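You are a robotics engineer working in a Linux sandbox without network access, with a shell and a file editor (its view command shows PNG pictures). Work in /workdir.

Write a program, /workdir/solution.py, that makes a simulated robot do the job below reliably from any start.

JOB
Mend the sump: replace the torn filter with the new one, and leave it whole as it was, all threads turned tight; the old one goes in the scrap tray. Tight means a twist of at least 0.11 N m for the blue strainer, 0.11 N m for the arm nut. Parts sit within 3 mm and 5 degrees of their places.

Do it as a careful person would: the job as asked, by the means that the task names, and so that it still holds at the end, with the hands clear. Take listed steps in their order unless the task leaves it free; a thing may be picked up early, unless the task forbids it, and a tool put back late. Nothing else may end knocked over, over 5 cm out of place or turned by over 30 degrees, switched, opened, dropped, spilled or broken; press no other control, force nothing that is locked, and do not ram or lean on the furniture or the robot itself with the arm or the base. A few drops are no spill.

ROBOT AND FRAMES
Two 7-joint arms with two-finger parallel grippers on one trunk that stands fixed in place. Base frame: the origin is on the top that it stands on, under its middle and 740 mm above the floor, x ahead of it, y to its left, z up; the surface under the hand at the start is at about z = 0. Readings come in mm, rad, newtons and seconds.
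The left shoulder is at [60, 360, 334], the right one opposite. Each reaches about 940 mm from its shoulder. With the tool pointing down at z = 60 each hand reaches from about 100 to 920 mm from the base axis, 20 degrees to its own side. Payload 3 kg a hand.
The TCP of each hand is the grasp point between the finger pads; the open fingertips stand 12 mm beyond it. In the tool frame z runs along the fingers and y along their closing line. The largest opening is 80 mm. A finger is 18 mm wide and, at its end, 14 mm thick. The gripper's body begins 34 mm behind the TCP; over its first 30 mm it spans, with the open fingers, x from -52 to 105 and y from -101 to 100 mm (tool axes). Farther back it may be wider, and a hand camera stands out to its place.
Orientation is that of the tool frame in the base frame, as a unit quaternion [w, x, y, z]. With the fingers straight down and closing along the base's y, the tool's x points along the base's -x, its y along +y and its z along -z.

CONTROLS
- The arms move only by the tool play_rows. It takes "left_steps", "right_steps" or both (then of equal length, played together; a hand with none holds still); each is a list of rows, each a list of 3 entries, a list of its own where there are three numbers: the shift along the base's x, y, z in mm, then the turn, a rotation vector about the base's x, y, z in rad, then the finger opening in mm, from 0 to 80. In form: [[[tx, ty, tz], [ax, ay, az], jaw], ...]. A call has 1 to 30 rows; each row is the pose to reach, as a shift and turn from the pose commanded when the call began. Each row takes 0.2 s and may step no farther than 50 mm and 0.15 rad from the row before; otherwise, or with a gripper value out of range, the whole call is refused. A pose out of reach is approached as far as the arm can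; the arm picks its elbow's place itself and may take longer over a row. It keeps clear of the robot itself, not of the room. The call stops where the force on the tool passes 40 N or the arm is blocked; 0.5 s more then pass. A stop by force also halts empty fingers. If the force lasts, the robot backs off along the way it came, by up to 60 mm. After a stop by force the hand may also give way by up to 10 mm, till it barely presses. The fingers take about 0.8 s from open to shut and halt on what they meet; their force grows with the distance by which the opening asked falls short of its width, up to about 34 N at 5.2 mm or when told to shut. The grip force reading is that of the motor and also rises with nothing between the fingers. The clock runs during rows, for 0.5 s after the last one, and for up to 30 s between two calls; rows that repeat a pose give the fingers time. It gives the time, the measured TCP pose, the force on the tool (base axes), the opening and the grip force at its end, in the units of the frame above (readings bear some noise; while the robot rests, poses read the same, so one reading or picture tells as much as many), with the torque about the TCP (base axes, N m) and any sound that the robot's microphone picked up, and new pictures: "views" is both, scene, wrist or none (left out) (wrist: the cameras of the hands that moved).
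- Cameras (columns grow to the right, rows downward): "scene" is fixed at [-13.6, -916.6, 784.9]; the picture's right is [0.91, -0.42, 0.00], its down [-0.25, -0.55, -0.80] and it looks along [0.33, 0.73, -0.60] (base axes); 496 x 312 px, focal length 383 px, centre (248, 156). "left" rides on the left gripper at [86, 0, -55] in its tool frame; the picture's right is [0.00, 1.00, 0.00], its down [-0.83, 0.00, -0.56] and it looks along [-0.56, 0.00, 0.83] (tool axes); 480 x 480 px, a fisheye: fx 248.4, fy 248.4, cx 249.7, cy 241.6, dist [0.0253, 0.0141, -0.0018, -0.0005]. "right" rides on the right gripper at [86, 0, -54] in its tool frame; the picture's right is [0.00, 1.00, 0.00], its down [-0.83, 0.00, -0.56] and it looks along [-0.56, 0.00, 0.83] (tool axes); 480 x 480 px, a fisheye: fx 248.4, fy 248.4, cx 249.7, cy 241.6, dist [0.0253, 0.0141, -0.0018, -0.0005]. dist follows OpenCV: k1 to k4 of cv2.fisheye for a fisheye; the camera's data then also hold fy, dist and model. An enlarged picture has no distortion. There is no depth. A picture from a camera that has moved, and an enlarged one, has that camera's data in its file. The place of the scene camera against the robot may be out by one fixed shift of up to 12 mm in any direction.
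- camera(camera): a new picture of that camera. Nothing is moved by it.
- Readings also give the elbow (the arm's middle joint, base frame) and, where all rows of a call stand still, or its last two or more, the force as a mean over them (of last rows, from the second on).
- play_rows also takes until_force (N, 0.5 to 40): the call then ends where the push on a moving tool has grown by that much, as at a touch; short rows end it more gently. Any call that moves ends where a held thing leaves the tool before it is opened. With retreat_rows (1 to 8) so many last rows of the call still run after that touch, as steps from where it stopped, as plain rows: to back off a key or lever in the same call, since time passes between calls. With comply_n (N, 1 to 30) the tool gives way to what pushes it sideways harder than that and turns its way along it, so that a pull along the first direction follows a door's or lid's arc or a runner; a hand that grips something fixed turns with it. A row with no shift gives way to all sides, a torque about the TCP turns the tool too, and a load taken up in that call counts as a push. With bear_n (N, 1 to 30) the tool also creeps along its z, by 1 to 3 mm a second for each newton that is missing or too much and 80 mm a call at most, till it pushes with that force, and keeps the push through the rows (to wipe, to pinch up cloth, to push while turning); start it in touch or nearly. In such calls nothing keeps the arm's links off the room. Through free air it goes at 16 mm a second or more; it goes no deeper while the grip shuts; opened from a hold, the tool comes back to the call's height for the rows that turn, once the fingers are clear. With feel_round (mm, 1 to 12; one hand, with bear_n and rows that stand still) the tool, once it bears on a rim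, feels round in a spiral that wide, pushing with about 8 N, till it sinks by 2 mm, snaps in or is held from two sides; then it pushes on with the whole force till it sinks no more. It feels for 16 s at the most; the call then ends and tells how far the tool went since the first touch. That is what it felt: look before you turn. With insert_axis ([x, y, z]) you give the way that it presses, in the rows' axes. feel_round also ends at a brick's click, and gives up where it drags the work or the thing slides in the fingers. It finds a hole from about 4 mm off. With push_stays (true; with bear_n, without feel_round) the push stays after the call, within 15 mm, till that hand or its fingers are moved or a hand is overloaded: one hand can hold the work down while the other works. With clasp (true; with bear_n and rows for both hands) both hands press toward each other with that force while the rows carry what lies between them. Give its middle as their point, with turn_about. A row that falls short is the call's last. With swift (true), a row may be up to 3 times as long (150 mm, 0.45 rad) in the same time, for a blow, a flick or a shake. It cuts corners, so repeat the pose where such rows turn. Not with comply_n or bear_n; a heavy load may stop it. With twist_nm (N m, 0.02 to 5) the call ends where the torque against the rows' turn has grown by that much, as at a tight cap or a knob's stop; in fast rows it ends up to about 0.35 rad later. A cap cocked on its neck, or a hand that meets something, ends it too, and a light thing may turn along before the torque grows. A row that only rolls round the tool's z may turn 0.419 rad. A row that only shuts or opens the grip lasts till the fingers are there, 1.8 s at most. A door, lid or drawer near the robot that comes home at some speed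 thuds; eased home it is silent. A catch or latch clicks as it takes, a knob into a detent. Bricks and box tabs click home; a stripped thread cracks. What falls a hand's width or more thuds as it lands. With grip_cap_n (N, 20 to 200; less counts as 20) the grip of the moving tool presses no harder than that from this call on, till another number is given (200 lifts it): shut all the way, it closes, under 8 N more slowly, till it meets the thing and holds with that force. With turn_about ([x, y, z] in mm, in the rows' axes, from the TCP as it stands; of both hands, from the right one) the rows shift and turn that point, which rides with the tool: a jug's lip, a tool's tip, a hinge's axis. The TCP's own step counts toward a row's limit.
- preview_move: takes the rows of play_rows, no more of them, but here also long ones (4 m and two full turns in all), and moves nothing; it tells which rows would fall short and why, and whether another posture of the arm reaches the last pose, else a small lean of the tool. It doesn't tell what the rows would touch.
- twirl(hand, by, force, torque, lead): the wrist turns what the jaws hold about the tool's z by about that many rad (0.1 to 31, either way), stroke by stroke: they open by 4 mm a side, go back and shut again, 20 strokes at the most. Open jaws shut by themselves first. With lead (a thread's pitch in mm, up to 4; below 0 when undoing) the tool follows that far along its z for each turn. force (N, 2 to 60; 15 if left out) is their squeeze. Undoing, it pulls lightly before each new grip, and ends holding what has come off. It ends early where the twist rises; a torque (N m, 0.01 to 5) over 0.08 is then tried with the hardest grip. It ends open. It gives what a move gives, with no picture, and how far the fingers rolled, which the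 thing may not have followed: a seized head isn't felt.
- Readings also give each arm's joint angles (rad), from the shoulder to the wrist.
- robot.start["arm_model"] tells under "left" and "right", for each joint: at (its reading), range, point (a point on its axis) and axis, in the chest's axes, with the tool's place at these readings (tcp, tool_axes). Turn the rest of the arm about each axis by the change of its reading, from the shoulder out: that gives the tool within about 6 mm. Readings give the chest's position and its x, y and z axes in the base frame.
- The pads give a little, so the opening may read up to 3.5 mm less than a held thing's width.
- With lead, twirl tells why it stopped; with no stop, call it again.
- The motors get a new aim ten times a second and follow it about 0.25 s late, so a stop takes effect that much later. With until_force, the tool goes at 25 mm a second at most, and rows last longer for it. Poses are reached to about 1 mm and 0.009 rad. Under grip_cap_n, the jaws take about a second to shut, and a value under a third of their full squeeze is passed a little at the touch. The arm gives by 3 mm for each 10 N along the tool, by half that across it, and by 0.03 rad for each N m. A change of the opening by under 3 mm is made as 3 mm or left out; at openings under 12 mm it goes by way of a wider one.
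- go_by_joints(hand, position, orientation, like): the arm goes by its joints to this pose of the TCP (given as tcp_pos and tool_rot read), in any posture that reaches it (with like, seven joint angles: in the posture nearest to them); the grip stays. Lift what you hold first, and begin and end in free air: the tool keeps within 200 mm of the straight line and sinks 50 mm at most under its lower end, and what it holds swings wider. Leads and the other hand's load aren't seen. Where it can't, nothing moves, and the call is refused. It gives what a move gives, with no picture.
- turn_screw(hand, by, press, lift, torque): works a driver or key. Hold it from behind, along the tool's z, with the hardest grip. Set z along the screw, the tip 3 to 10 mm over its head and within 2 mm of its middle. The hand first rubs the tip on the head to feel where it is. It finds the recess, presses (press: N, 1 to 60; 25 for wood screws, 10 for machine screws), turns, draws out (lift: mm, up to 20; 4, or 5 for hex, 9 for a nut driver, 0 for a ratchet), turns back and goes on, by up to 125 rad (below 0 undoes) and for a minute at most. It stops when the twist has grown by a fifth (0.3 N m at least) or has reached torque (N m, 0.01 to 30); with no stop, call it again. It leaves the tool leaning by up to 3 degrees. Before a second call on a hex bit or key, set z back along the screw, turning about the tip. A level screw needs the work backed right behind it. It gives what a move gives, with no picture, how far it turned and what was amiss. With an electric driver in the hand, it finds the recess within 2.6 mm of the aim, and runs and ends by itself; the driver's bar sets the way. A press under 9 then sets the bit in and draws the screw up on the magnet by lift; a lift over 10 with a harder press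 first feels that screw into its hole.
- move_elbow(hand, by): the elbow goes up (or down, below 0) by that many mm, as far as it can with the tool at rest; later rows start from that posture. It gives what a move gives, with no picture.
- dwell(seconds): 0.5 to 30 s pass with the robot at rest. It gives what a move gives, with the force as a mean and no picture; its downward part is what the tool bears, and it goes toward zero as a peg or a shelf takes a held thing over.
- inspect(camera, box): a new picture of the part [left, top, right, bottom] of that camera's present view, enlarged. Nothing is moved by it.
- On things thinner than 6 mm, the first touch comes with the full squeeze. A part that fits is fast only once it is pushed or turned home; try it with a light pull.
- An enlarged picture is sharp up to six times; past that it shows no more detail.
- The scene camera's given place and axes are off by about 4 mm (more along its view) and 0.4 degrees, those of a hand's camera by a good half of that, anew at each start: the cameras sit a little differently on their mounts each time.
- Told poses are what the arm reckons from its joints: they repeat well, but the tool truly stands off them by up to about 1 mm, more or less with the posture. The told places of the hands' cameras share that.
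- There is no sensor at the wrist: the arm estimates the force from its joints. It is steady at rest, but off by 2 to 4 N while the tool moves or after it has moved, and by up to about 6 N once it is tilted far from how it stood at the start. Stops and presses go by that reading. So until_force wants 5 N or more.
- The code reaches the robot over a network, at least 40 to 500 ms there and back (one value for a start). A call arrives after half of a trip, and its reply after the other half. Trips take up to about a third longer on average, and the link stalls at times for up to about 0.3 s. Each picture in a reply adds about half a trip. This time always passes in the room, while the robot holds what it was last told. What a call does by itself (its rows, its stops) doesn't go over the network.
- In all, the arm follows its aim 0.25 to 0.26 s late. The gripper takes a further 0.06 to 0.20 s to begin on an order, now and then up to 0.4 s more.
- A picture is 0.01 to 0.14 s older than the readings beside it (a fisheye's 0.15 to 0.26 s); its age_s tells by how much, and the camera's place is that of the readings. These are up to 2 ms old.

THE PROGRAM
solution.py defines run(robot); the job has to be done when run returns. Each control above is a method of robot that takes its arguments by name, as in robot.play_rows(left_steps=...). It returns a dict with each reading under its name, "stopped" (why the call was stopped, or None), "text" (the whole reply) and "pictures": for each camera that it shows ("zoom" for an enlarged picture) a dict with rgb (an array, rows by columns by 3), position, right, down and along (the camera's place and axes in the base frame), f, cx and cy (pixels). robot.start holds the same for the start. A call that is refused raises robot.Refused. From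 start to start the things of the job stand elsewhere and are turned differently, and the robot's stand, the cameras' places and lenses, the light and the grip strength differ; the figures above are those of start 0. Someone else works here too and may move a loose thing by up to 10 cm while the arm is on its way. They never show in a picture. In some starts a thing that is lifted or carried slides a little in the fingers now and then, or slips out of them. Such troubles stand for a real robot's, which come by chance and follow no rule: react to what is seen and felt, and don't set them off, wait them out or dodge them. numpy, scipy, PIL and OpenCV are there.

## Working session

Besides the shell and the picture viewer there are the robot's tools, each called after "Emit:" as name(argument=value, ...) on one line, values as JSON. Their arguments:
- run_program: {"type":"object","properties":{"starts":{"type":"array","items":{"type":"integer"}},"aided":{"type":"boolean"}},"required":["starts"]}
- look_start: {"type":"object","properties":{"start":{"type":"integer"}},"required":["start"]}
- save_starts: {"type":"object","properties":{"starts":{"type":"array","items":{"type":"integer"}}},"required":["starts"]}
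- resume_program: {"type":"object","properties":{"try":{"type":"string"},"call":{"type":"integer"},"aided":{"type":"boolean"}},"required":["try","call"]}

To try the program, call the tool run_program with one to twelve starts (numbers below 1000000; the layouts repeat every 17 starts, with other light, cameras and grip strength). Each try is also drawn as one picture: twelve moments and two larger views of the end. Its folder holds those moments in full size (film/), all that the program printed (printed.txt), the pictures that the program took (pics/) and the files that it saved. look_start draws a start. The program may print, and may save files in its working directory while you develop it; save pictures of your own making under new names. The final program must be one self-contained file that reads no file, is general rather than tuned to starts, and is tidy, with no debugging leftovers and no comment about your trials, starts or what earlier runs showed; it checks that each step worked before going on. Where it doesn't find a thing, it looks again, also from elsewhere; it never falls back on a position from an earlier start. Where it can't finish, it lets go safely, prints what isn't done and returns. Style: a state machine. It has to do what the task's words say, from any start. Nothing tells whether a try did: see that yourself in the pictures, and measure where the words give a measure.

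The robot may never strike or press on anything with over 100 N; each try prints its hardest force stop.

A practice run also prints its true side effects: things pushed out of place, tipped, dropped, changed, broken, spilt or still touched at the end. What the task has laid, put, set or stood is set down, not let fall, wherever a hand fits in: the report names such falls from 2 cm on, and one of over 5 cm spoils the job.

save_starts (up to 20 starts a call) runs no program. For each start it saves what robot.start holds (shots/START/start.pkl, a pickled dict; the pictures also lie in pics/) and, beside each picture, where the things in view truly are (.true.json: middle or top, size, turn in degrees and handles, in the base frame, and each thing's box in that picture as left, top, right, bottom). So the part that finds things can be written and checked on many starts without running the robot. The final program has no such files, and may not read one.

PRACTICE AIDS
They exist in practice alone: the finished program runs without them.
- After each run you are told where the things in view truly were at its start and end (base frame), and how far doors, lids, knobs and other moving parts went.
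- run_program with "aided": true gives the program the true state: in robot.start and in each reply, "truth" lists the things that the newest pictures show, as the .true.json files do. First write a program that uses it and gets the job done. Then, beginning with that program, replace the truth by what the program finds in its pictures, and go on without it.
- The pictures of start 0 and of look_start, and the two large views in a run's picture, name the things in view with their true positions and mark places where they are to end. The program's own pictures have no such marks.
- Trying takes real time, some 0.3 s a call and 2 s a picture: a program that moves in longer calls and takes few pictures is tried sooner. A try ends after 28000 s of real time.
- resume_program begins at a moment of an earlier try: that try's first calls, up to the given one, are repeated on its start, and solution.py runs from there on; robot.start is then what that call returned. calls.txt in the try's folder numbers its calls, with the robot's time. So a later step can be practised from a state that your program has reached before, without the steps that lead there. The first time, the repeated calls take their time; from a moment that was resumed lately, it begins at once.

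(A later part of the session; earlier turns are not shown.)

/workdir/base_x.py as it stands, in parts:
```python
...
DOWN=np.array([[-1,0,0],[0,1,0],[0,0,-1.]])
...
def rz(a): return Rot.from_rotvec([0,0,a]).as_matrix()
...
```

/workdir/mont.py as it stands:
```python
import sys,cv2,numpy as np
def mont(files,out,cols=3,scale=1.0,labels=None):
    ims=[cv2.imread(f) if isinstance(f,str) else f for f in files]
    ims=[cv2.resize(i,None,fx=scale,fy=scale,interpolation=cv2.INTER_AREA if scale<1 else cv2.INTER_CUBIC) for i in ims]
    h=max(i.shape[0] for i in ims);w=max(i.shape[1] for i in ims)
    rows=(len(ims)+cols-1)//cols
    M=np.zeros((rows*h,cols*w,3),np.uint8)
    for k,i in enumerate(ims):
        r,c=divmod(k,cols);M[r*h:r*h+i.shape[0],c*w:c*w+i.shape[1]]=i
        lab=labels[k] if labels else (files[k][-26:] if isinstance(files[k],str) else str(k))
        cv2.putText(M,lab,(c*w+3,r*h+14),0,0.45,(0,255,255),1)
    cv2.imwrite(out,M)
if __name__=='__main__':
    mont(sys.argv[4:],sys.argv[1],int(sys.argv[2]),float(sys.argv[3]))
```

```bash
cd /workdir
cat > cam_x.py <<'E'
import numpy as np,cv2,pickle
def project(p,P):
    P=np.asarray(P,float); d=P-p['position']
    x,y,z=d@p['right'],d@p['down'],d@p['along']
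    if 'dist' in p and p.get('model')=='fisheye':
        r=np.hypot(x,y)+1e-9; t=np.arctan2(r,z); k=p['dist']; t2=t*t
        td=t*(1+t2*(k[0]+t2*(k[1]+t2*(k[2]+t2*k[3]))))
        return np.stack([p['cx']+p['f']*td*x/r,p['cy']+p['fy']*td*y/r],-1)
    z=np.maximum(z,1e-3)
    return np.stack([p['cx']+p['f']*x/z,p['cy']+p['f']*y/z],-1)
def ortho(p,c,z,half,res,grid=10):
    n=int(2*half/res); a=(np.arange(n)-n/2+.5)*res
    X,Y=np.meshgrid(c[0]-a,c[1]-a,indexing='ij')
    uv=project(p,np.stack([X,Y,np.full_like(X,z)],-1)).astype(np.float32)
    im=cv2.remap(p['rgb'],uv[...,0],uv[...,1],cv2.INTER_CUBIC)[:,:,::-1].copy()
    for g in np.arange(-half//grid*grid,half+1,grid):
        k=int(round(n/2-.5+g/res)); L=10 if g%50 else 25
        cv2.line(im,(k,0),(k,L),(0,255,255),1);cv2.line(im,(0,k),(L,k),(0,255,255),1)
    return im
def load(f): return pickle.load(open(f,'rb'))
E
python3 - <<'E'
from cam_x import *
from mont import mont
for f in ['runs/002_start0/top2z.pkl','runs/002_start0/top2.pkl']:
    p=load(f);print({k:v for k,v in p.items() if k not in('rgb','last','reply')},p['rgb'].shape)
a=ortho(load('runs/006_start0/a5.pkl'),(320,-50),72,125,0.3)
b=ortho(load('runs/009_start0/c3.pkl'),(320,-50),72,125,0.3)
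mont([a,b],'tmp/a.png',2)
E
```

```text
{'position': array([244.7, -61.7, 284.4]), 'right': array([-0.0012,  1.    , -0.0015]), 'down': array([0.8264, 0.0018, 0.5631]), 'along': array([ 5.631e-01, -5.000e-04, -8.264e-01]), 'f': 312.7, 'cx': 217.4, 'cy': 324.5, 'age_s': 0.243} (480, 480, 3)
{'position': array([244.6, -61.7, 284.2]), 'right': array([-0.001 ,  1.    , -0.0015]), 'down': array([0.8262, 0.0016, 0.5634]), 'along': array([ 5.634e-01, -7.000e-04, -8.262e-01]), 'f': 248.4, 'cx': 249.7, 'cy': 241.6, 'fy': 248.4, 'dist': array([ 0.0253,  0.0141, -0.0018, -0.0005]), 'model': 'fisheye', 'age_s': 0.242} (480, 480, 3)
```

View /workdir/tmp/a.png

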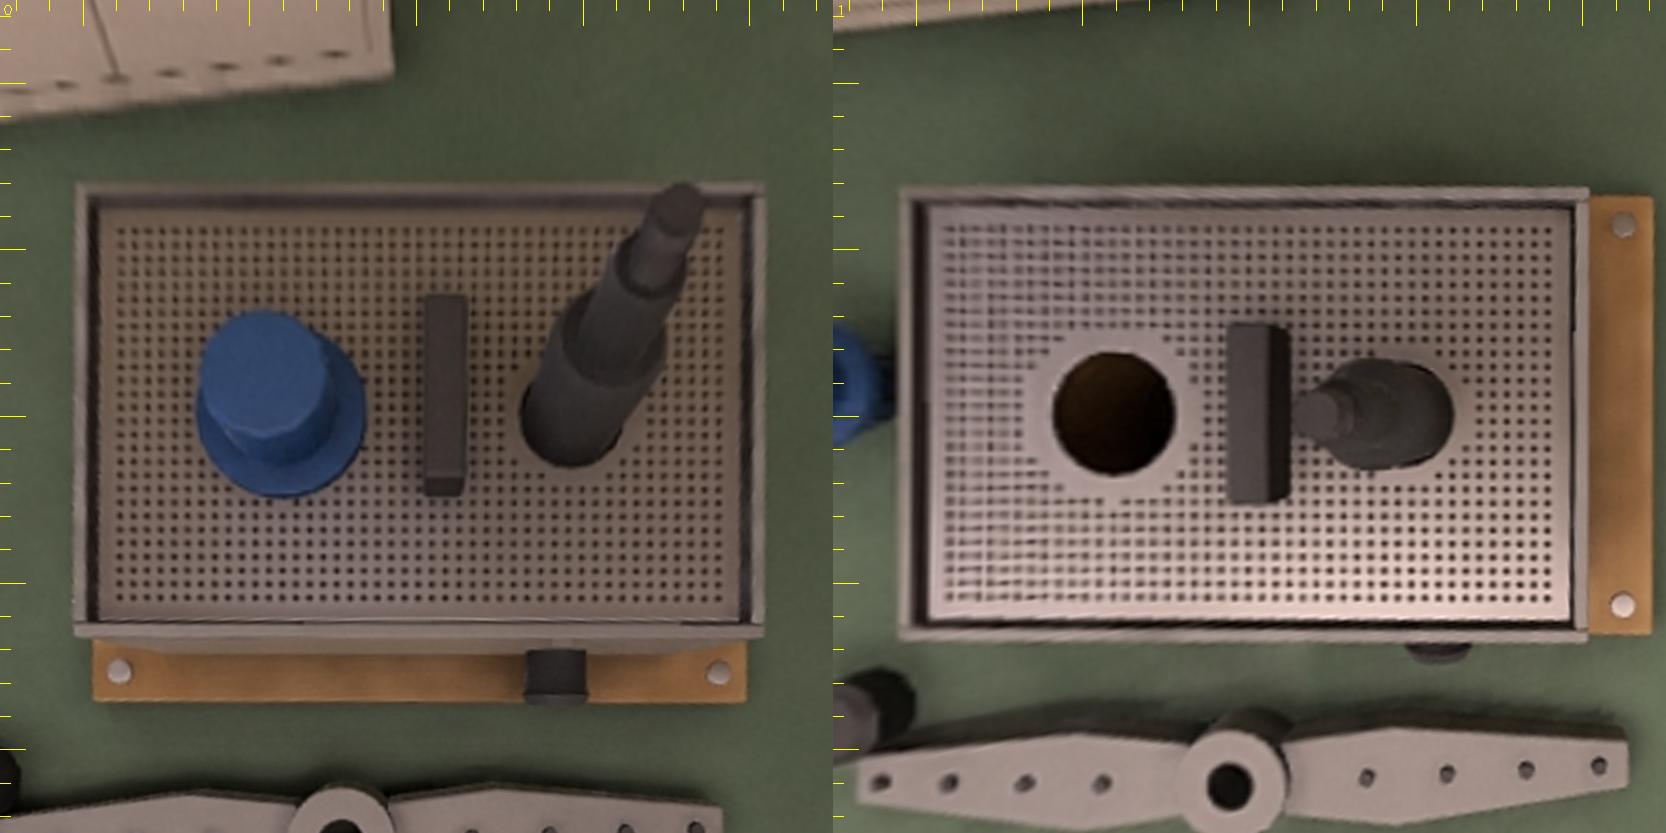

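```bash
cd /workdir; mkdir -p src; cat > src/a_geom.py <<'E'
"""Mend the dishwasher sump: swap the torn filter for the new one and close the sump up again.

Lengths are in mm and poses are 4 x 4 matrices in the base frame. Things are found with the hand
cameras, by fitting models of the parts to the pictures.
"""
import math
from dataclasses import dataclass, field

import cv2
import numpy as np
from scipy import ndimage
from scipy.spatial.transform import Rotation

# ---------------------------------------------------------------------------------------------
# Poses
# ---------------------------------------------------------------------------------------------

TOOL_DOWN = np.diag([-1.0, 1.0, -1.0, 1.0])


def pose(shift=(0, 0, 0), turn=(0, 0, 0)):
    """The pose with this shift and this rotation vector."""
    matrix = np.eye(4)
    matrix[:3, :3] = Rotation.from_rotvec(turn).as_matrix()
    matrix[:3, 3] = shift
    return matrix


def flat(x, y, z=0.0, yaw=0.0):
    """An upright pose; yaw is in degrees."""
    return pose((x, y, z), (0, 0, math.radians(yaw)))


def tool_pose(point, yaw, tilt=0.0):
    """The tool pointing down, leaning by tilt about its closing line (camera low if above 0)."""
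    return flat(*point, yaw) @ pose(turn=(0, -math.radians(tilt), 0)) @ TOOL_DOWN


def inverse(matrix):
    return np.linalg.inv(matrix)


def apply(matrix, points):
    return np.asarray(points, float) @ matrix[:3, :3].T + matrix[:3, 3]


def lifted(matrix, height):
    return pose((0, 0, height)) @ matrix


def turn_of(matrix):
    return Rotation.from_matrix(matrix[:3, :3]).as_rotvec()


def yaw_of(matrix):
    """The heading in degrees, read from the y axis, which a lean of the tool leaves level."""
    return math.degrees(math.atan2(-matrix[0, 1], matrix[1, 1]))


def lean_of(matrix):
    """The angle in degrees between the pose's z axis and straight up."""
    return math.degrees(math.acos(np.clip(matrix[2, 2], -1, 1)))


def gap(first, second):
    """The level distance between two poses."""
    return float(np.linalg.norm(first[:2, 3] - second[:2, 3]))


def wrapped(degrees):
    return (degrees + 180.0) % 360.0 - 180.0


# ---------------------------------------------------------------------------------------------
# Shapes
# ---------------------------------------------------------------------------------------------

class Solid:
    """A convex outline (counter-clockwise) drawn up from z0 to z1."""

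    def __init__(self, outline, z0, z1, smooth=False):
        self.outline = np.array(outline, float)
        self.z0, self.z1, self.smooth = z0, z1, smooth
        sides = np.roll(self.outline, -1, 0) - self.outline
        outward = np.c_[sides[:, 1], -sides[:, 0]] / np.linalg.norm(sides, axis=1)[:, None]
        self.normals = np.r_[np.c_[outward, np.zeros(len(outward))], [[0, 0, 1], [0, 0, -1]]]
        self.offsets = np.r_[(outward * self.outline).sum(1), z1, -z0]
        self.corners = np.r_[self.ring(z0), self.ring(z1)]

    def ring(self, z):
        return np.c_[self.outline, np.full(len(self.outline), z)]

    def hides(self, points, eye):
        """Which points are hidden from the eye by this solid."""
        outside = points @ self.normals.T - (self.offsets - 0.3)
        rate = (eye - points) @ self.normals.T
        with np.errstate(divide="ignore", invalid="ignore"):
            crossing = -outside / rate
        enter = np.where(rate < 0, crossing, 0).max(1)
        leave = np.where(rate >= 0, crossing, 1).min(1)
        return np.maximum(enter, 0) < np.minimum(leave, 1)

    def uprights(self, eye):
        """The upright edges that show: every corner, or the two sides of a round solid."""
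        if not self.smooth:
            return self.outline
        centre = self.outline.mean(0)
        radius = np.linalg.norm(self.outline[0] - centre)
        away = eye[:2] - centre
        if np.linalg.norm(away) < 1.05 * radius:
            return np.zeros((0, 2))
        spread = math.acos(radius / np.linalg.norm(away))
        angles = math.atan2(away[1], away[0]) + np.array([-spread, spread])
        return centre + radius * np.c_[np.cos(angles), np.sin(angles)]


def circle(radius, x=0.0, y=0.0):
    angles = np.arange(36) * math.tau / 36
    return np.c_[x + radius * np.cos(angles), y + radius * np.sin(angles)]


def rectangle(x0, x1, y0, y1):
    return np.array([[x0, y0], [x1, y0], [x1, y1], [x0, y1]], float)


def cylinder(radius, z0, z1, x=0.0, y=0.0):
    return Solid(circle(radius, x, y), z0, z1, smooth=True)


def block(x0, x1, y0, y1, z0, z1):
    return Solid(rectangle(x0, x1, y0, y1), z0, z1)


def along_line(starts, ends, spacing=3.0):
    """Points and directions spread over straight pieces."""
    points, directions = [np.zeros((0, 3))], [np.zeros((0, 3))]
    for start, end in zip(starts, ends):
        length = np.linalg.norm(end - start)
        count = max(1, int(length / spacing))
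        points.append(start + ((np.arange(count) + 0.5) / count)[:, None] * (end - start))
        directions.append(np.tile((end - start) / length, (count, 1)))
    return np.concatenate(points), np.concatenate(directions)


class Shape:
    """Solids that hide what is behind them, and the loops of edges that show in a picture."""

    def __init__(self, solids, loops):
        self.solids = solids
        rings = [np.c_[outline, np.full(len(outline), z)] for outline, z in loops]
        self.points, self.directions = along_line(
            np.concatenate(rings), np.concatenate([np.roll(ring, -1, 0) for ring in rings]))
        self.corners = np.concatenate([solid.corners for solid in solids])

    def edges(self, eye):
        """Points and directions of the edges, with the upright ones as the eye sees them."""
        feet, heads = [], []
        for solid in self.solids:
            for x, y in solid.uprights(eye):
                if solid.z1 - solid.z0 > 6:
                    feet.append(np.array([x, y, solid.z0 + 1]))
                    heads.append(np.array([x, y, solid.z1 - 2]))
        points, directions = along_line(feet, heads, 2.0)
        return np.r_[self.points, points], np.r_[self.directions, directions]

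    def hides(self, points, eye):
        return np.any([solid.hides(points, eye) for solid in self.solids], axis=0)

E
python3 - <<'E'
from cam_x import *
from mont import mont
a=ortho(load('runs/010_start0/d3.pkl'),(320,-50),12,135,0.45)
b=ortho(load('runs/010_start0/d3.pkl'),(320,-50),76,135,0.45)
c=ortho(load('runs/006_start0/a0.pkl'),(320,-95),130,160,0.45)
d=ortho(load('runs/002_start0/top.pkl'),(320,-50),12,135,0.45)
e=ortho(load('runs/002_start0/top.pkl'),(320,-50),76,135,0.45)
f=ortho(load('runs/002_start0/top.pkl'),(320,-95),130,160,0.45)
mont([a,b,c,d,e,f],'tmp/a.png',3,0.85)
E
```

```text
(no output)
```

View /workdir/tmp/a.png

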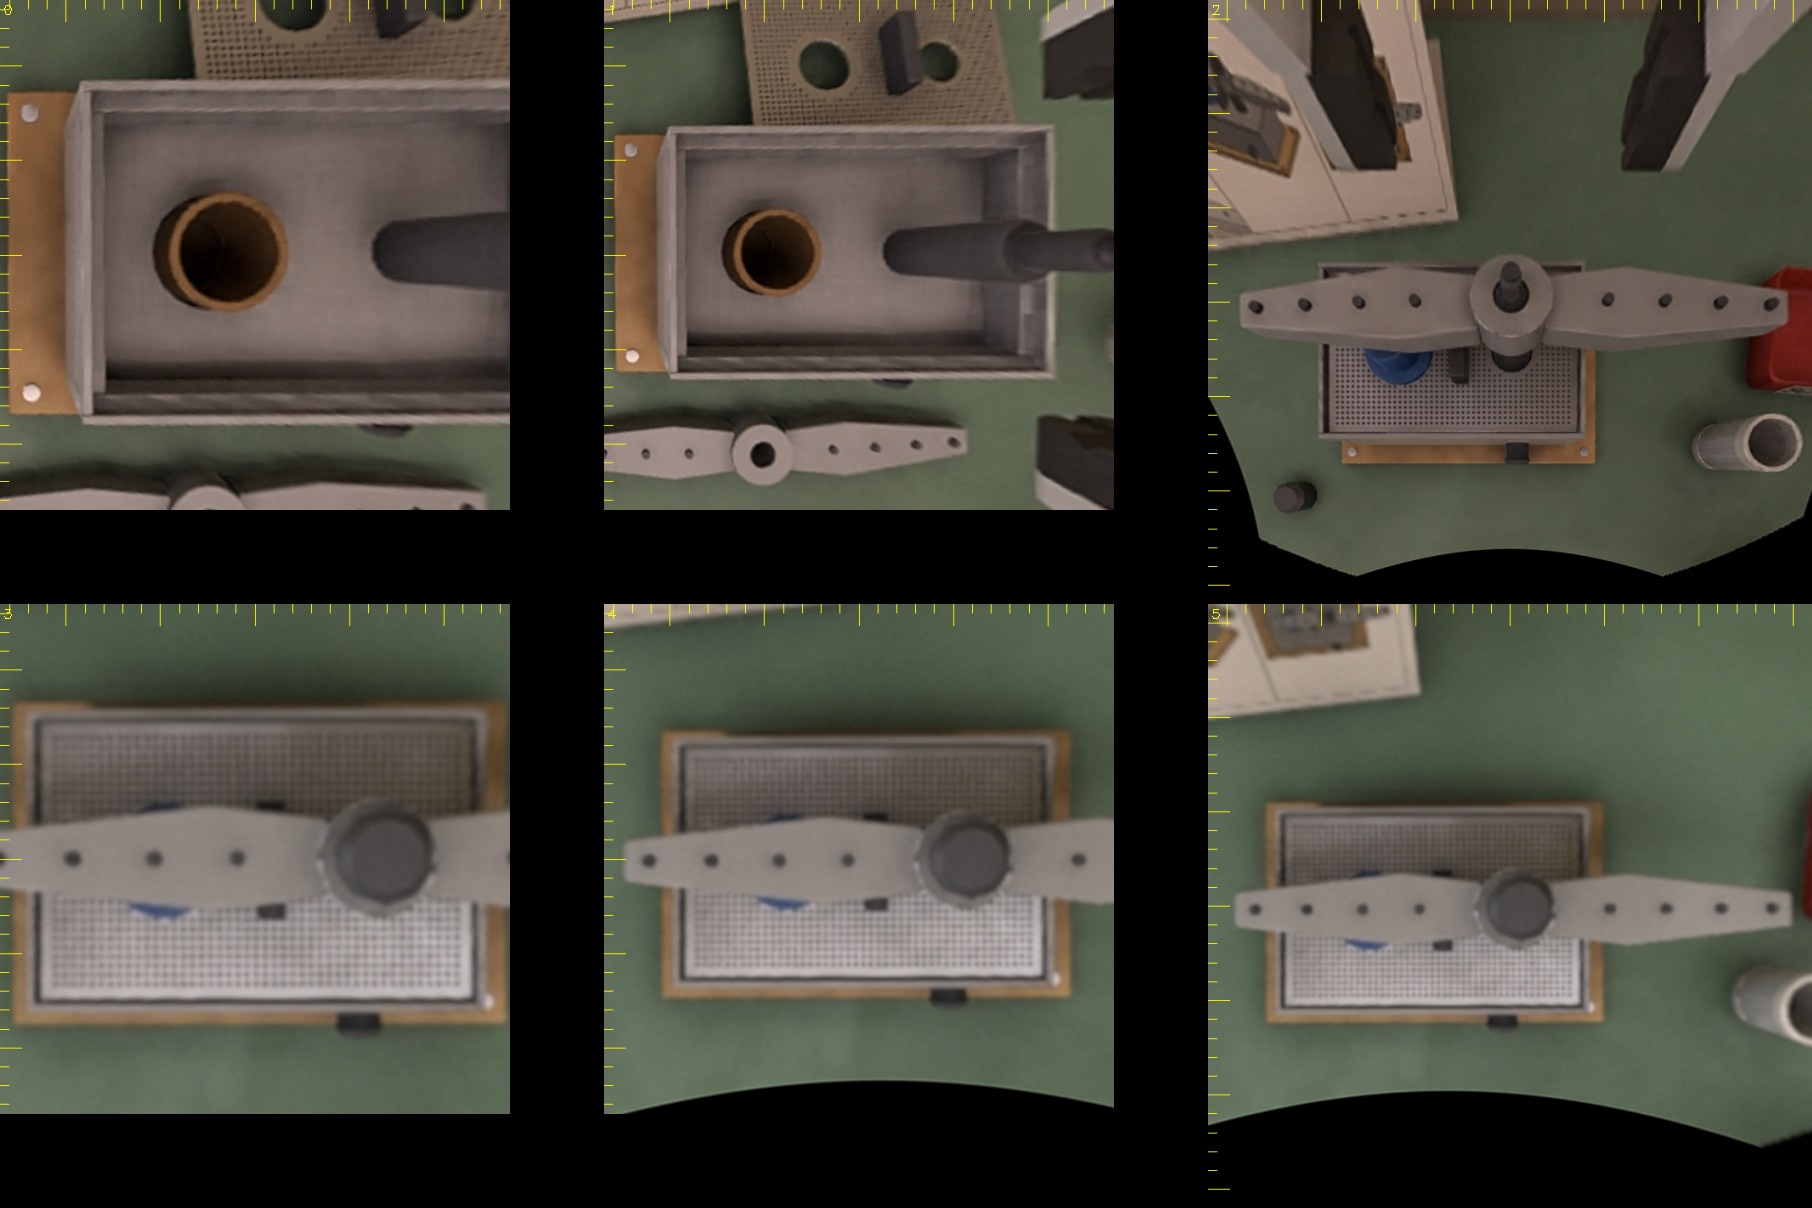

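```bash
cd /workdir; cat > src/c_vision.py <<'E'
# ---------------------------------------------------------------------------------------------
# Seeing
# ---------------------------------------------------------------------------------------------

ON_A_TOP = np.array([50, 50, 1e-3, 1e-5, 1e-5, 1.0])    # how free a pose is: shifts, then turns
MOUNT_PLAY = np.array([2.5, 2.5, 2.5, 0.006, 0.006, 0.006])


class View:
    """A picture of a hand camera, with the tool's pose and opening when it was taken."""

    def __init__(self, picture, tool, opening, mount):
        self.picture, self.tool, self.opening = picture, tool, opening
        self.told = np.eye(4)
        self.told[:3] = np.column_stack(
            [picture[key] for key in ("right", "down", "along", "position")])
        self.remount(mount)
        rgb = picture["rgb"].astype(np.float32)
        self.log = np.log(cv2.GaussianBlur(rgb, (0, 0), 0.7) + 8)
        self.usable = self.free_of_hand(rgb)
        self.colours = self.sort_colours(rgb)

    def remount(self, mount):
        """Take the camera to sit off its told place by mount."""
        self.camera = self.told @ mount
        self.to_camera = inverse(self.camera)
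        self.eye = self.camera[:3, 3]

    def pixels(self, local):
        """Where points that are given in the camera's axes show in the fisheye picture."""
        lens = self.picture
        side = np.hypot(local[..., 0], local[..., 1]) + 1e-9
        angle = np.minimum(np.arctan2(side, local[..., 2]), 1.7)
        scale = angle * np.polyval([*lens["dist"][::-1], 1.0], angle ** 2) / side
        return np.stack([lens["cx"] + lens["f"] * scale * local[..., 0],
                         lens["cy"] + lens["fy"] * scale * local[..., 1]], -1)

    def project(self, points):
        return self.pixels(apply(self.to_camera, points))

    def read(self, image, pixels):
        """The image's values at these pixels; zero outside of it."""
        grid = pixels.astype(np.float32).reshape(-1, pixels.shape[-2], 2)
        values = cv2.remap(image, grid, None, cv2.INTER_LINEAR)
        return values.reshape(pixels.shape[:-1] + image.shape[2:])

    def paint(self, image, solids, where, value=1.0):
        for solid in solids:
            hull = cv2.convexHull(self.project(apply(where, solid.skin)).astype(np.float32))
            cv2.fillConvexPoly(image, np.round(hull * 8).astype(np.int32), value, shift=3)
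        return image

    def free_of_hand(self, rgb):
        """One where the picture shows the room: inside the lens's circle, and not the gripper."""
        rows, columns = np.indices(rgb.shape[:2])
        inside = np.hypot(columns - self.picture["cx"], rows - self.picture["cy"]) < 268
        usable = inside.astype(np.float32)
        usable[:2] = usable[-2:] = usable[:, :2] = usable[:, -2:] = 0
        self.paint(usable, finger_solids(self.opening), self.tool, 0.0)
        brow = self.project(apply(self.tool, [(19, y, -32) for y in range(-120, 121, 10)]))
        below = np.r_[brow, [[2 * rgb.shape[1], 2 * rgb.shape[0]], [-rgb.shape[1], 2 * rgb.shape[0]]]]
        cv2.fillPoly(usable, [np.round(below).astype(np.int32)], 0.0)
        return usable

    def sort_colours(self, rgb):
        """Masks of the colours that matter, with the gripper's white body taken as neutral."""
        log = np.log(cv2.GaussianBlur(rgb, (0, 0), 1.0) + 4)
        white = np.median(log[-30:-4, 190:310].reshape(-1, 3), axis=0)
        red, green, blue = np.moveaxis(log - white, -1, 0)
        warm, yellow = red - green, green - blue
        masks = {"green": (warm < -0.11) & (yellow > -0.06) & (yellow - warm > 0.17),
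                 "red": (warm > 0.55) & (yellow < 0.3),
                 "blue": (warm < -0.1) & (yellow < -0.2),
                 "brown": (warm > 0.17) & (yellow > 0.3)}
        masks["grey"] = ~np.any(list(masks.values()), axis=0)
        return {name: mask.astype(np.float32) for name, mask in masks.items()}

    def hidden_by(self, others):
        """The usable part of the picture, without what these (shape, pose) pairs cover."""
        covered = np.zeros_like(self.usable)
        for shape, where in others:
            self.paint(covered, shape.solids, where)
        return self.usable * (1 - cv2.dilate(covered, np.ones((5, 5))))


def shown_edges(view, shape, where, others):
    """The shape's edge points that the view shows, and their normals in the picture."""
    eye = apply(inverse(where), view.eye)
    points, directions = shape.edges(eye)
    world = apply(where, points)
    pixels = view.project(world)
    keep = ~shape.hides(points, eye) & (view.read(view.usable, pixels) > 0.99)
    for other, other_where in others:
        back = inverse(other_where)
        keep &= ~other.hides(apply(back, world), apply(back, view.eye))
    tangents = view.project(apply(where, points + directions)) - pixels
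    tangents /= np.linalg.norm(tangents, axis=1)[:, None] + 1e-9
    return points[keep], pixels[keep], np.c_[-tangents[:, 1], tangents[:, 0]][keep]


def nearest_edges(view, pixels, normals, reach):
    """How far along each normal the picture's likeliest edge lies, and how strong it is."""
    steps = np.arange(-reach - 1, reach + 1.01, 0.5)
    line = pixels[:, None] + steps[:, None] * normals[:, None]
    sideways = (normals[:, ::-1] * [1, -1])[:, None]
    profile = sum(view.read(view.log, line + k * sideways) for k in (-1, 0, 1)) / 3
    slope = profile[:, 2:] - profile[:, :-2]
    shade = slope.mean(-1, keepdims=True)
    strength = np.sqrt(shade[..., 0] ** 2 + 3 * ((slope - shade) ** 2).sum(-1))
    before, middle, after = strength[:, :-2], strength[:, 1:-1], strength[:, 2:]
    peaks = (middle >= before) & (middle > after) & (view.read(view.usable, line)[:, 2:-2] > 0.99)
    best = np.argmax(peaks * np.sqrt(middle) * np.exp(-(steps[2:-2] / reach) ** 2), axis=1)
    before, middle, after, peaks = (a[np.arange(len(best)), best]
                                    for a in (before, middle, after, peaks))
    fine = 0.25 * (after - before) / np.maximum(2 * middle - before - after, 1e-6)
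    return steps[2:-2][best] + np.clip(fine, -0.25, 0.25), middle * peaks


def fit_edges(views, shape, start, others=(), freedom=ON_A_TOP, mount=None,
              reaches=(8, 6, 4, 3, 2.5, 2.5)):
    """Move the shape till its edges lie on those in the views; with a mount, fit the camera's too.

    Returns the pose, the share of the shown edges that it explains, and the mount.
    """
    spread = freedom if mount is None else np.r_[freedom, MOUNT_PLAY]
    change, share = np.zeros(len(spread)), 0.0

    def place(values):
        if mount is not None:
            for view in views:
                view.remount(mount @ pose(values[6:9], values[9:]))
        return start @ pose(values[:3], values[3:6])

    for reach in reaches:
        where = place(change)
        shown = [shown_edges(view, shape, where, others) for view in views]
        if min(len(points) for points, _, _ in shown) < 12:
            return where, 0.0, mount
        found = [nearest_edges(view, pixels, normals, reach)
                 for view, (_, pixels, normals) in zip(views, shown)]
        offsets, strengths = (np.concatenate(values) for values in zip(*found))

        def moved(values):
            there = place(values)
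            return np.concatenate([((view.project(apply(there, points)) - pixels) * normals).sum(1)
                                   for view, (points, pixels, normals) in zip(views, shown)])

        slopes = np.column_stack([moved(change + step) * 100 for step in np.diag(spread / 100)])
        step, misses = np.zeros(len(spread)), offsets
        for width in (reach, reach / 2, reach / 3, reach / 4):
            weights = np.minimum(strengths / 0.06, 1) ** 2 / (1 + (misses / width) ** 2) ** 2
            step = np.linalg.solve(slopes.T @ (weights[:, None] * slopes) + np.eye(len(spread)),
                                   slopes.T @ (weights * offsets) - change / spread)
            misses = offsets - slopes @ step
        change = change + step * spread
        share = float(np.mean((abs(misses) < 1.0) & (strengths > 0.025)))
    where = place(change)
    return where, share, None if mount is None else mount @ pose(change[6:9], change[9:])


def outline_score(view, thing, where, usable):
    """Near one if the thing's colour fills its outline in the picture and stops there."""
    own = view.paint(np.zeros_like(usable), thing.shape.solids, where)
    left, top, width, height = cv2.boundingRect(own.astype(np.uint8))
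    box = np.s_[max(top - 6, 0):top + height + 6, max(left - 6, 0):left + width + 6]
    if thing.covers:
        view.paint(own, thing.covers, where, 0.0)
    own, usable, colour = own[box], usable[box], view.colours[thing.colour][box]
    halo = (cv2.dilate(own, np.ones((11, 11))) - own) * usable
    inside = own * usable
    if inside.sum() < max(30, 0.4 * own.sum()) or halo.sum() < 30:
        return 0.0
    return float((colour * inside).sum() / inside.sum() - (colour * halo).sum() / halo.sum())


def slide_outline(view, thing, where, usable):
    """Shift and turn the thing on its top to the best outline score."""
    score = outline_score(view, thing, where, usable)
    arm = max(thing.radius, 25.0)
    for step in (10, 5, 2.5):
        moves = [flat(step, 0), flat(-step, 0), flat(0, step), flat(0, -step)]
        if not (thing.round and abs(where[2, 2]) > 0.9):
            moves += [flat(0, 0, 0, sign * math.degrees(step / arm)) for sign in (1, -1)]
        for _ in range(12):
            middle = pose(apply(where, thing.middle))
            trials = [middle @ move @ inverse(middle) @ where for move in moves]
            scores = [outline_score(view, thing, trial, usable) for trial in trials]
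            if max(scores) <= score + 1e-4:
                break
            score, where = max(scores), trials[int(np.argmax(scores))]
    return where, score


def likely_places(view, thing, rest, usable, near, span, count=3, cell=4.0):
    """Poses within span of near where a plan of the picture looks like the thing resting so."""
    half = int((thing.radius + 40) / cell)
    axis = np.arange(-int(span / cell) - half, int(span / cell) + half + 1) * cell
    level = apply(rest, thing.middle)[2]
    xs, ys = np.meshgrid(near[0] + axis, near[1] + axis)
    pixels = view.project(np.stack([xs, ys, np.full_like(xs, level)], -1))
    seen = view.read(usable, pixels)
    plan = view.read(view.colours[thing.colour], pixels) * seen + 0.4 * (1 - seen)
    yaws = [0] if thing.round and abs(rest[2, 2]) > 0.9 else range(0, 360, thing.yaw_step)
    responses = []
    for yaw in yaws:
        own = np.zeros((2 * half + 1, 2 * half + 1), np.float32)
        for solids, value in ((thing.shape.solids, 1.0), (thing.covers, 0.0)):
            for solid in solids:
                corners = apply(flat(0, 0, 0, yaw) @ rest, solid.corners)[:, :2] / cell + half
                cv2.fillConvexPoly(own, cv2.convexHull(np.round(corners).astype(np.int32)), value)
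        halo = cv2.dilate(own, np.ones((13, 13))) - cv2.dilate(own, np.ones((5, 5)))
        responses.append(cv2.matchTemplate(plan, own / own.sum() - halo / halo.sum(), cv2.TM_CCORR))
    responses = np.array(responses)
    best = responses.max(0)
    peaks = np.argwhere((best == ndimage.maximum_filter(best, 9)) & (best > 0.25))
    peaks = sorted(peaks, key=lambda peak: -best[tuple(peak)])[:count]
    return [flat(xs[r + half, c + half], ys[r + half, c + half], 0,
                 yaws[int(np.argmax(responses[:, r, c]))]) @ rest for r, c in peaks]

E
cat > src/b_parts.py <<'E'
# ---------------------------------------------------------------------------------------------
# The things of the job. Each has its origin under its middle; the sump's long axis is its y.
# ---------------------------------------------------------------------------------------------

SPINDLE_Y, WELL_Y = -45.0, 40.0


def sump_shape():
    walls = [block(-66.5, -55, -100.5, 100.5, 50, 70), block(55, 66.5, -100.5, 100.5, 50, 70),
             block(-55, 55, -100.5, -89, 50, 70), block(-55, 55, 89, 100.5, 50, 70),
             block(-66.5, -63.5, -100.5, 100.5, 70, 76), block(63.5, 66.5, -100.5, 100.5, 70, 76),
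             block(-63.5, 63.5, -100.5, -97.5, 70, 76), block(-63.5, 63.5, 97.5, 100.5, 70, 76)]
    solids = [block(-85, 85, -130, 130, 0, 12), block(-66.5, 66.5, -100.5, 100.5, 12, 50), *walls,
              cylinder(12, 50, 112, y=SPINDLE_Y), cylinder(7, 112, 135, y=SPINDLE_Y),
              cylinder(5, 135, 148, y=SPINDLE_Y)]
    loops = [(rectangle(-85, 85, -130, 130), 12), (rectangle(-66.5, 66.5, -100.5, 100.5), 12),
             (rectangle(-66.5, 66.5, -100.5, 100.5), 76)]
    return Shape(solids, loops)


def nut_shape():
    return Shape([cylinder(15.7, 0, 18), cylinder(13, 18, 21)],
                 [(circle(15.7), 0), (circle(15.7), 18)])


def spray_arm_shape():
    blade = np.array([[14, 15], [18, 60], [8, 150], [-8, 150], [-18, 60], [-14, 15]], float)
    return Shape([cylinder(20, 0, 22), Solid(blade, 6, 18), Solid(-blade, 6, 18)],
                 [(circle(20), 22), (circle(20), 0), (circle(8), 22), (blade, 18), (-blade, 18)])


def strainer_shape():
    return Shape([cylinder(16, 0, 25), cylinder(25, 25, 29), cylinder(16.7, 29, 50)],
                 [(circle(16), 0), (circle(25), 25), (circle(25), 29), (circle(16.7), 49)])


def screen_shape():
    plate, fin = rectangle(-61, 61, -95, 95), rectangle(-25, 25, -14, -2)
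    return Shape([Solid(plate, 0, 2), Solid(fin, 2, 21)],
                 [(plate, 2), (fin, 2), (fin, 21), (circle(18, y=WELL_Y), 2),
                  (circle(15, y=SPINDLE_Y), 2)])


def filter_shape():
    return Shape([cylinder(24, 0, 57)], [(circle(24), 0), (circle(24), 57), (circle(19), 57)])


def tray_shape():
    walls = [block(-65, -60, -55, 55, 4, 28), block(60, 65, -55, 55, 4, 28),
             block(-60, 60, -55, -50, 4, 28), block(-60, 60, 50, 55, 4, 28)]
    return Shape([block(-65, 65, -55, 55, 0, 4), *walls],
                 [(rectangle(-65, 65, -55, 55), 0), (rectangle(-65, 65, -55, 55), 28)])


def finger_solids(opening):
    """The two fingers in the tool's frame, tips first."""
    solids = []
    for side in (1, -1):
        for half_width, near, far, z0, z1 in ((10, -0.5, 15, -4, 13), (10.5, -0.5, 20, -12, -4),
                                              (11.5, 5, 26, -20, -12), (12, 10, 29, -34, -20)):
            ys = sorted((side * (opening / 2 + near), side * (opening / 2 + far)))
            solids.append(block(-half_width, half_width, *ys, z0, z1))
    return solids


@dataclass(eq=False)
class Thing:
    name: str
    shape: Shape
    colour: str
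    round: bool = False
    covers: list = field(default_factory=list)    # those of its solids that are of another colour
    seat: np.ndarray = None       # its pose in the sump
    hold: tuple = None            # the point at which the fingers take it
    width: float = 0.0            # its width there
    grip_yaws: tuple = (0,)       # the tool's yaws against it that fit at the sump
    pitch: float = 0.0            # of its thread
    thread: float = 0.0           # how far it sinks from the thread's start to its seat
    pose: np.ndarray = None       # where it was last seen or put; None if not known

    def __post_init__(self):
        corners = self.shape.corners
        self.height = corners[:, 2].max()
        self.radius = np.linalg.norm(corners[:, :2], axis=1).max()
        self.middle = np.array([0, 0, self.height / 2])
        self.yaw_step = 8 if self.radius > 100 else 15

E
python3 - <<'E'
s=open('/workdir/src/a_geom.py').read()
s=s.replace("""        self.corners = np.r_[self.ring(z0), self.ring(z1)]
""","""        self.corners = np.r_[self.ring(z0), self.ring(z1)]
        ends = np.r_[np.roll(self.ring(z0), -1, 0), np.roll(self.ring(z1), -1, 0)]
        self.skin = self.corners if smooth else np.r_[self.corners, (self.corners + ends) / 2]
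""")
open('/workdir/src/a_geom.py','w').write(s)
E
cat > dv.py <<'E'
import pickle,glob,json,sys,time
for f in ['a_geom','b_parts','c_vision']: exec(open(f'/workdir/src/{f}.py').read())
from mont import mont
def toolpose(l,h):
    q=l[h+'_tool_rot'];T=np.eye(4);T[:3,:3]=Rotation.from_quat([*q[1:],q[0]]).as_matrix();T[:3,3]=l[h+'_tcp_pos'];return T
def oldview(f,h):
    d=pickle.load(open(f,'rb'));return View(d,toolpose(d['last'],h),d['last'][h+'_opening'],np.eye(4))
def startview(s,h):
    d=pickle.load(open(f'shots/{s}/start.pkl','rb'));return View(d['pictures'][h],toolpose(d,h),80,np.eye(4))
def colvis(v):
    C=dict(green=(0,160,0),red=(0,0,255),blue=(255,0,0),brown=(0,140,255),grey=(200,200,200))
    o=sum(v.colours[k][...,None]*np.array(c) for k,c in C.items())
    return (o*(0.4+0.6*v.usable[...,None])).astype(np.uint8)
def overlay(v,items,others=(),k=2,crop=None):
    im=cv2.resize(v.picture['rgb'][:,:,::-1],None,fx=k,fy=k,interpolation=cv2.INTER_CUBIC)
    im=np.clip(im*(150/np.percentile(im,80)),0,255).astype(np.uint8)
    allp=[]
    for sh,w in items:
        p,px,n=shown_edges(v,sh,w,[o for o in list(items)+list(others) if o[0] is not sh])
        allp+=list(px)
        for u in (px+.5)*k-.5: cv2.circle(im,tuple(np.round(u*8).astype(int)),6,(0,255,255),-1,cv2.LINE_AA,3)
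    if crop and len(allp):
        c=(np.mean([np.min(allp,0),np.max(allp,0)],0)*k).astype(int);x,y=np.clip(c-crop//2,0,480*k-crop);im=im[y:y+crop,x:x+crop]
    return im
E
python3 - <<'E'
from dv import *
vs=[startview(s,'right') for s in (1,4,5,8,12,13)]+[oldview('runs/010_start0/d3.pkl','left'),oldview('runs/009_start0/c0.pkl','left'),oldview('runs/009_start0/c3.pkl','left'),oldview('runs/006_start0/a3.pkl','left'),oldview('runs/002_start0/fil.pkl','right'),oldview('runs/006_start0/a4.pkl','left')]
mont([colvis(v) for v in vs],'tmp/a.png',4,0.8)
E
```

```text
(no output)
```

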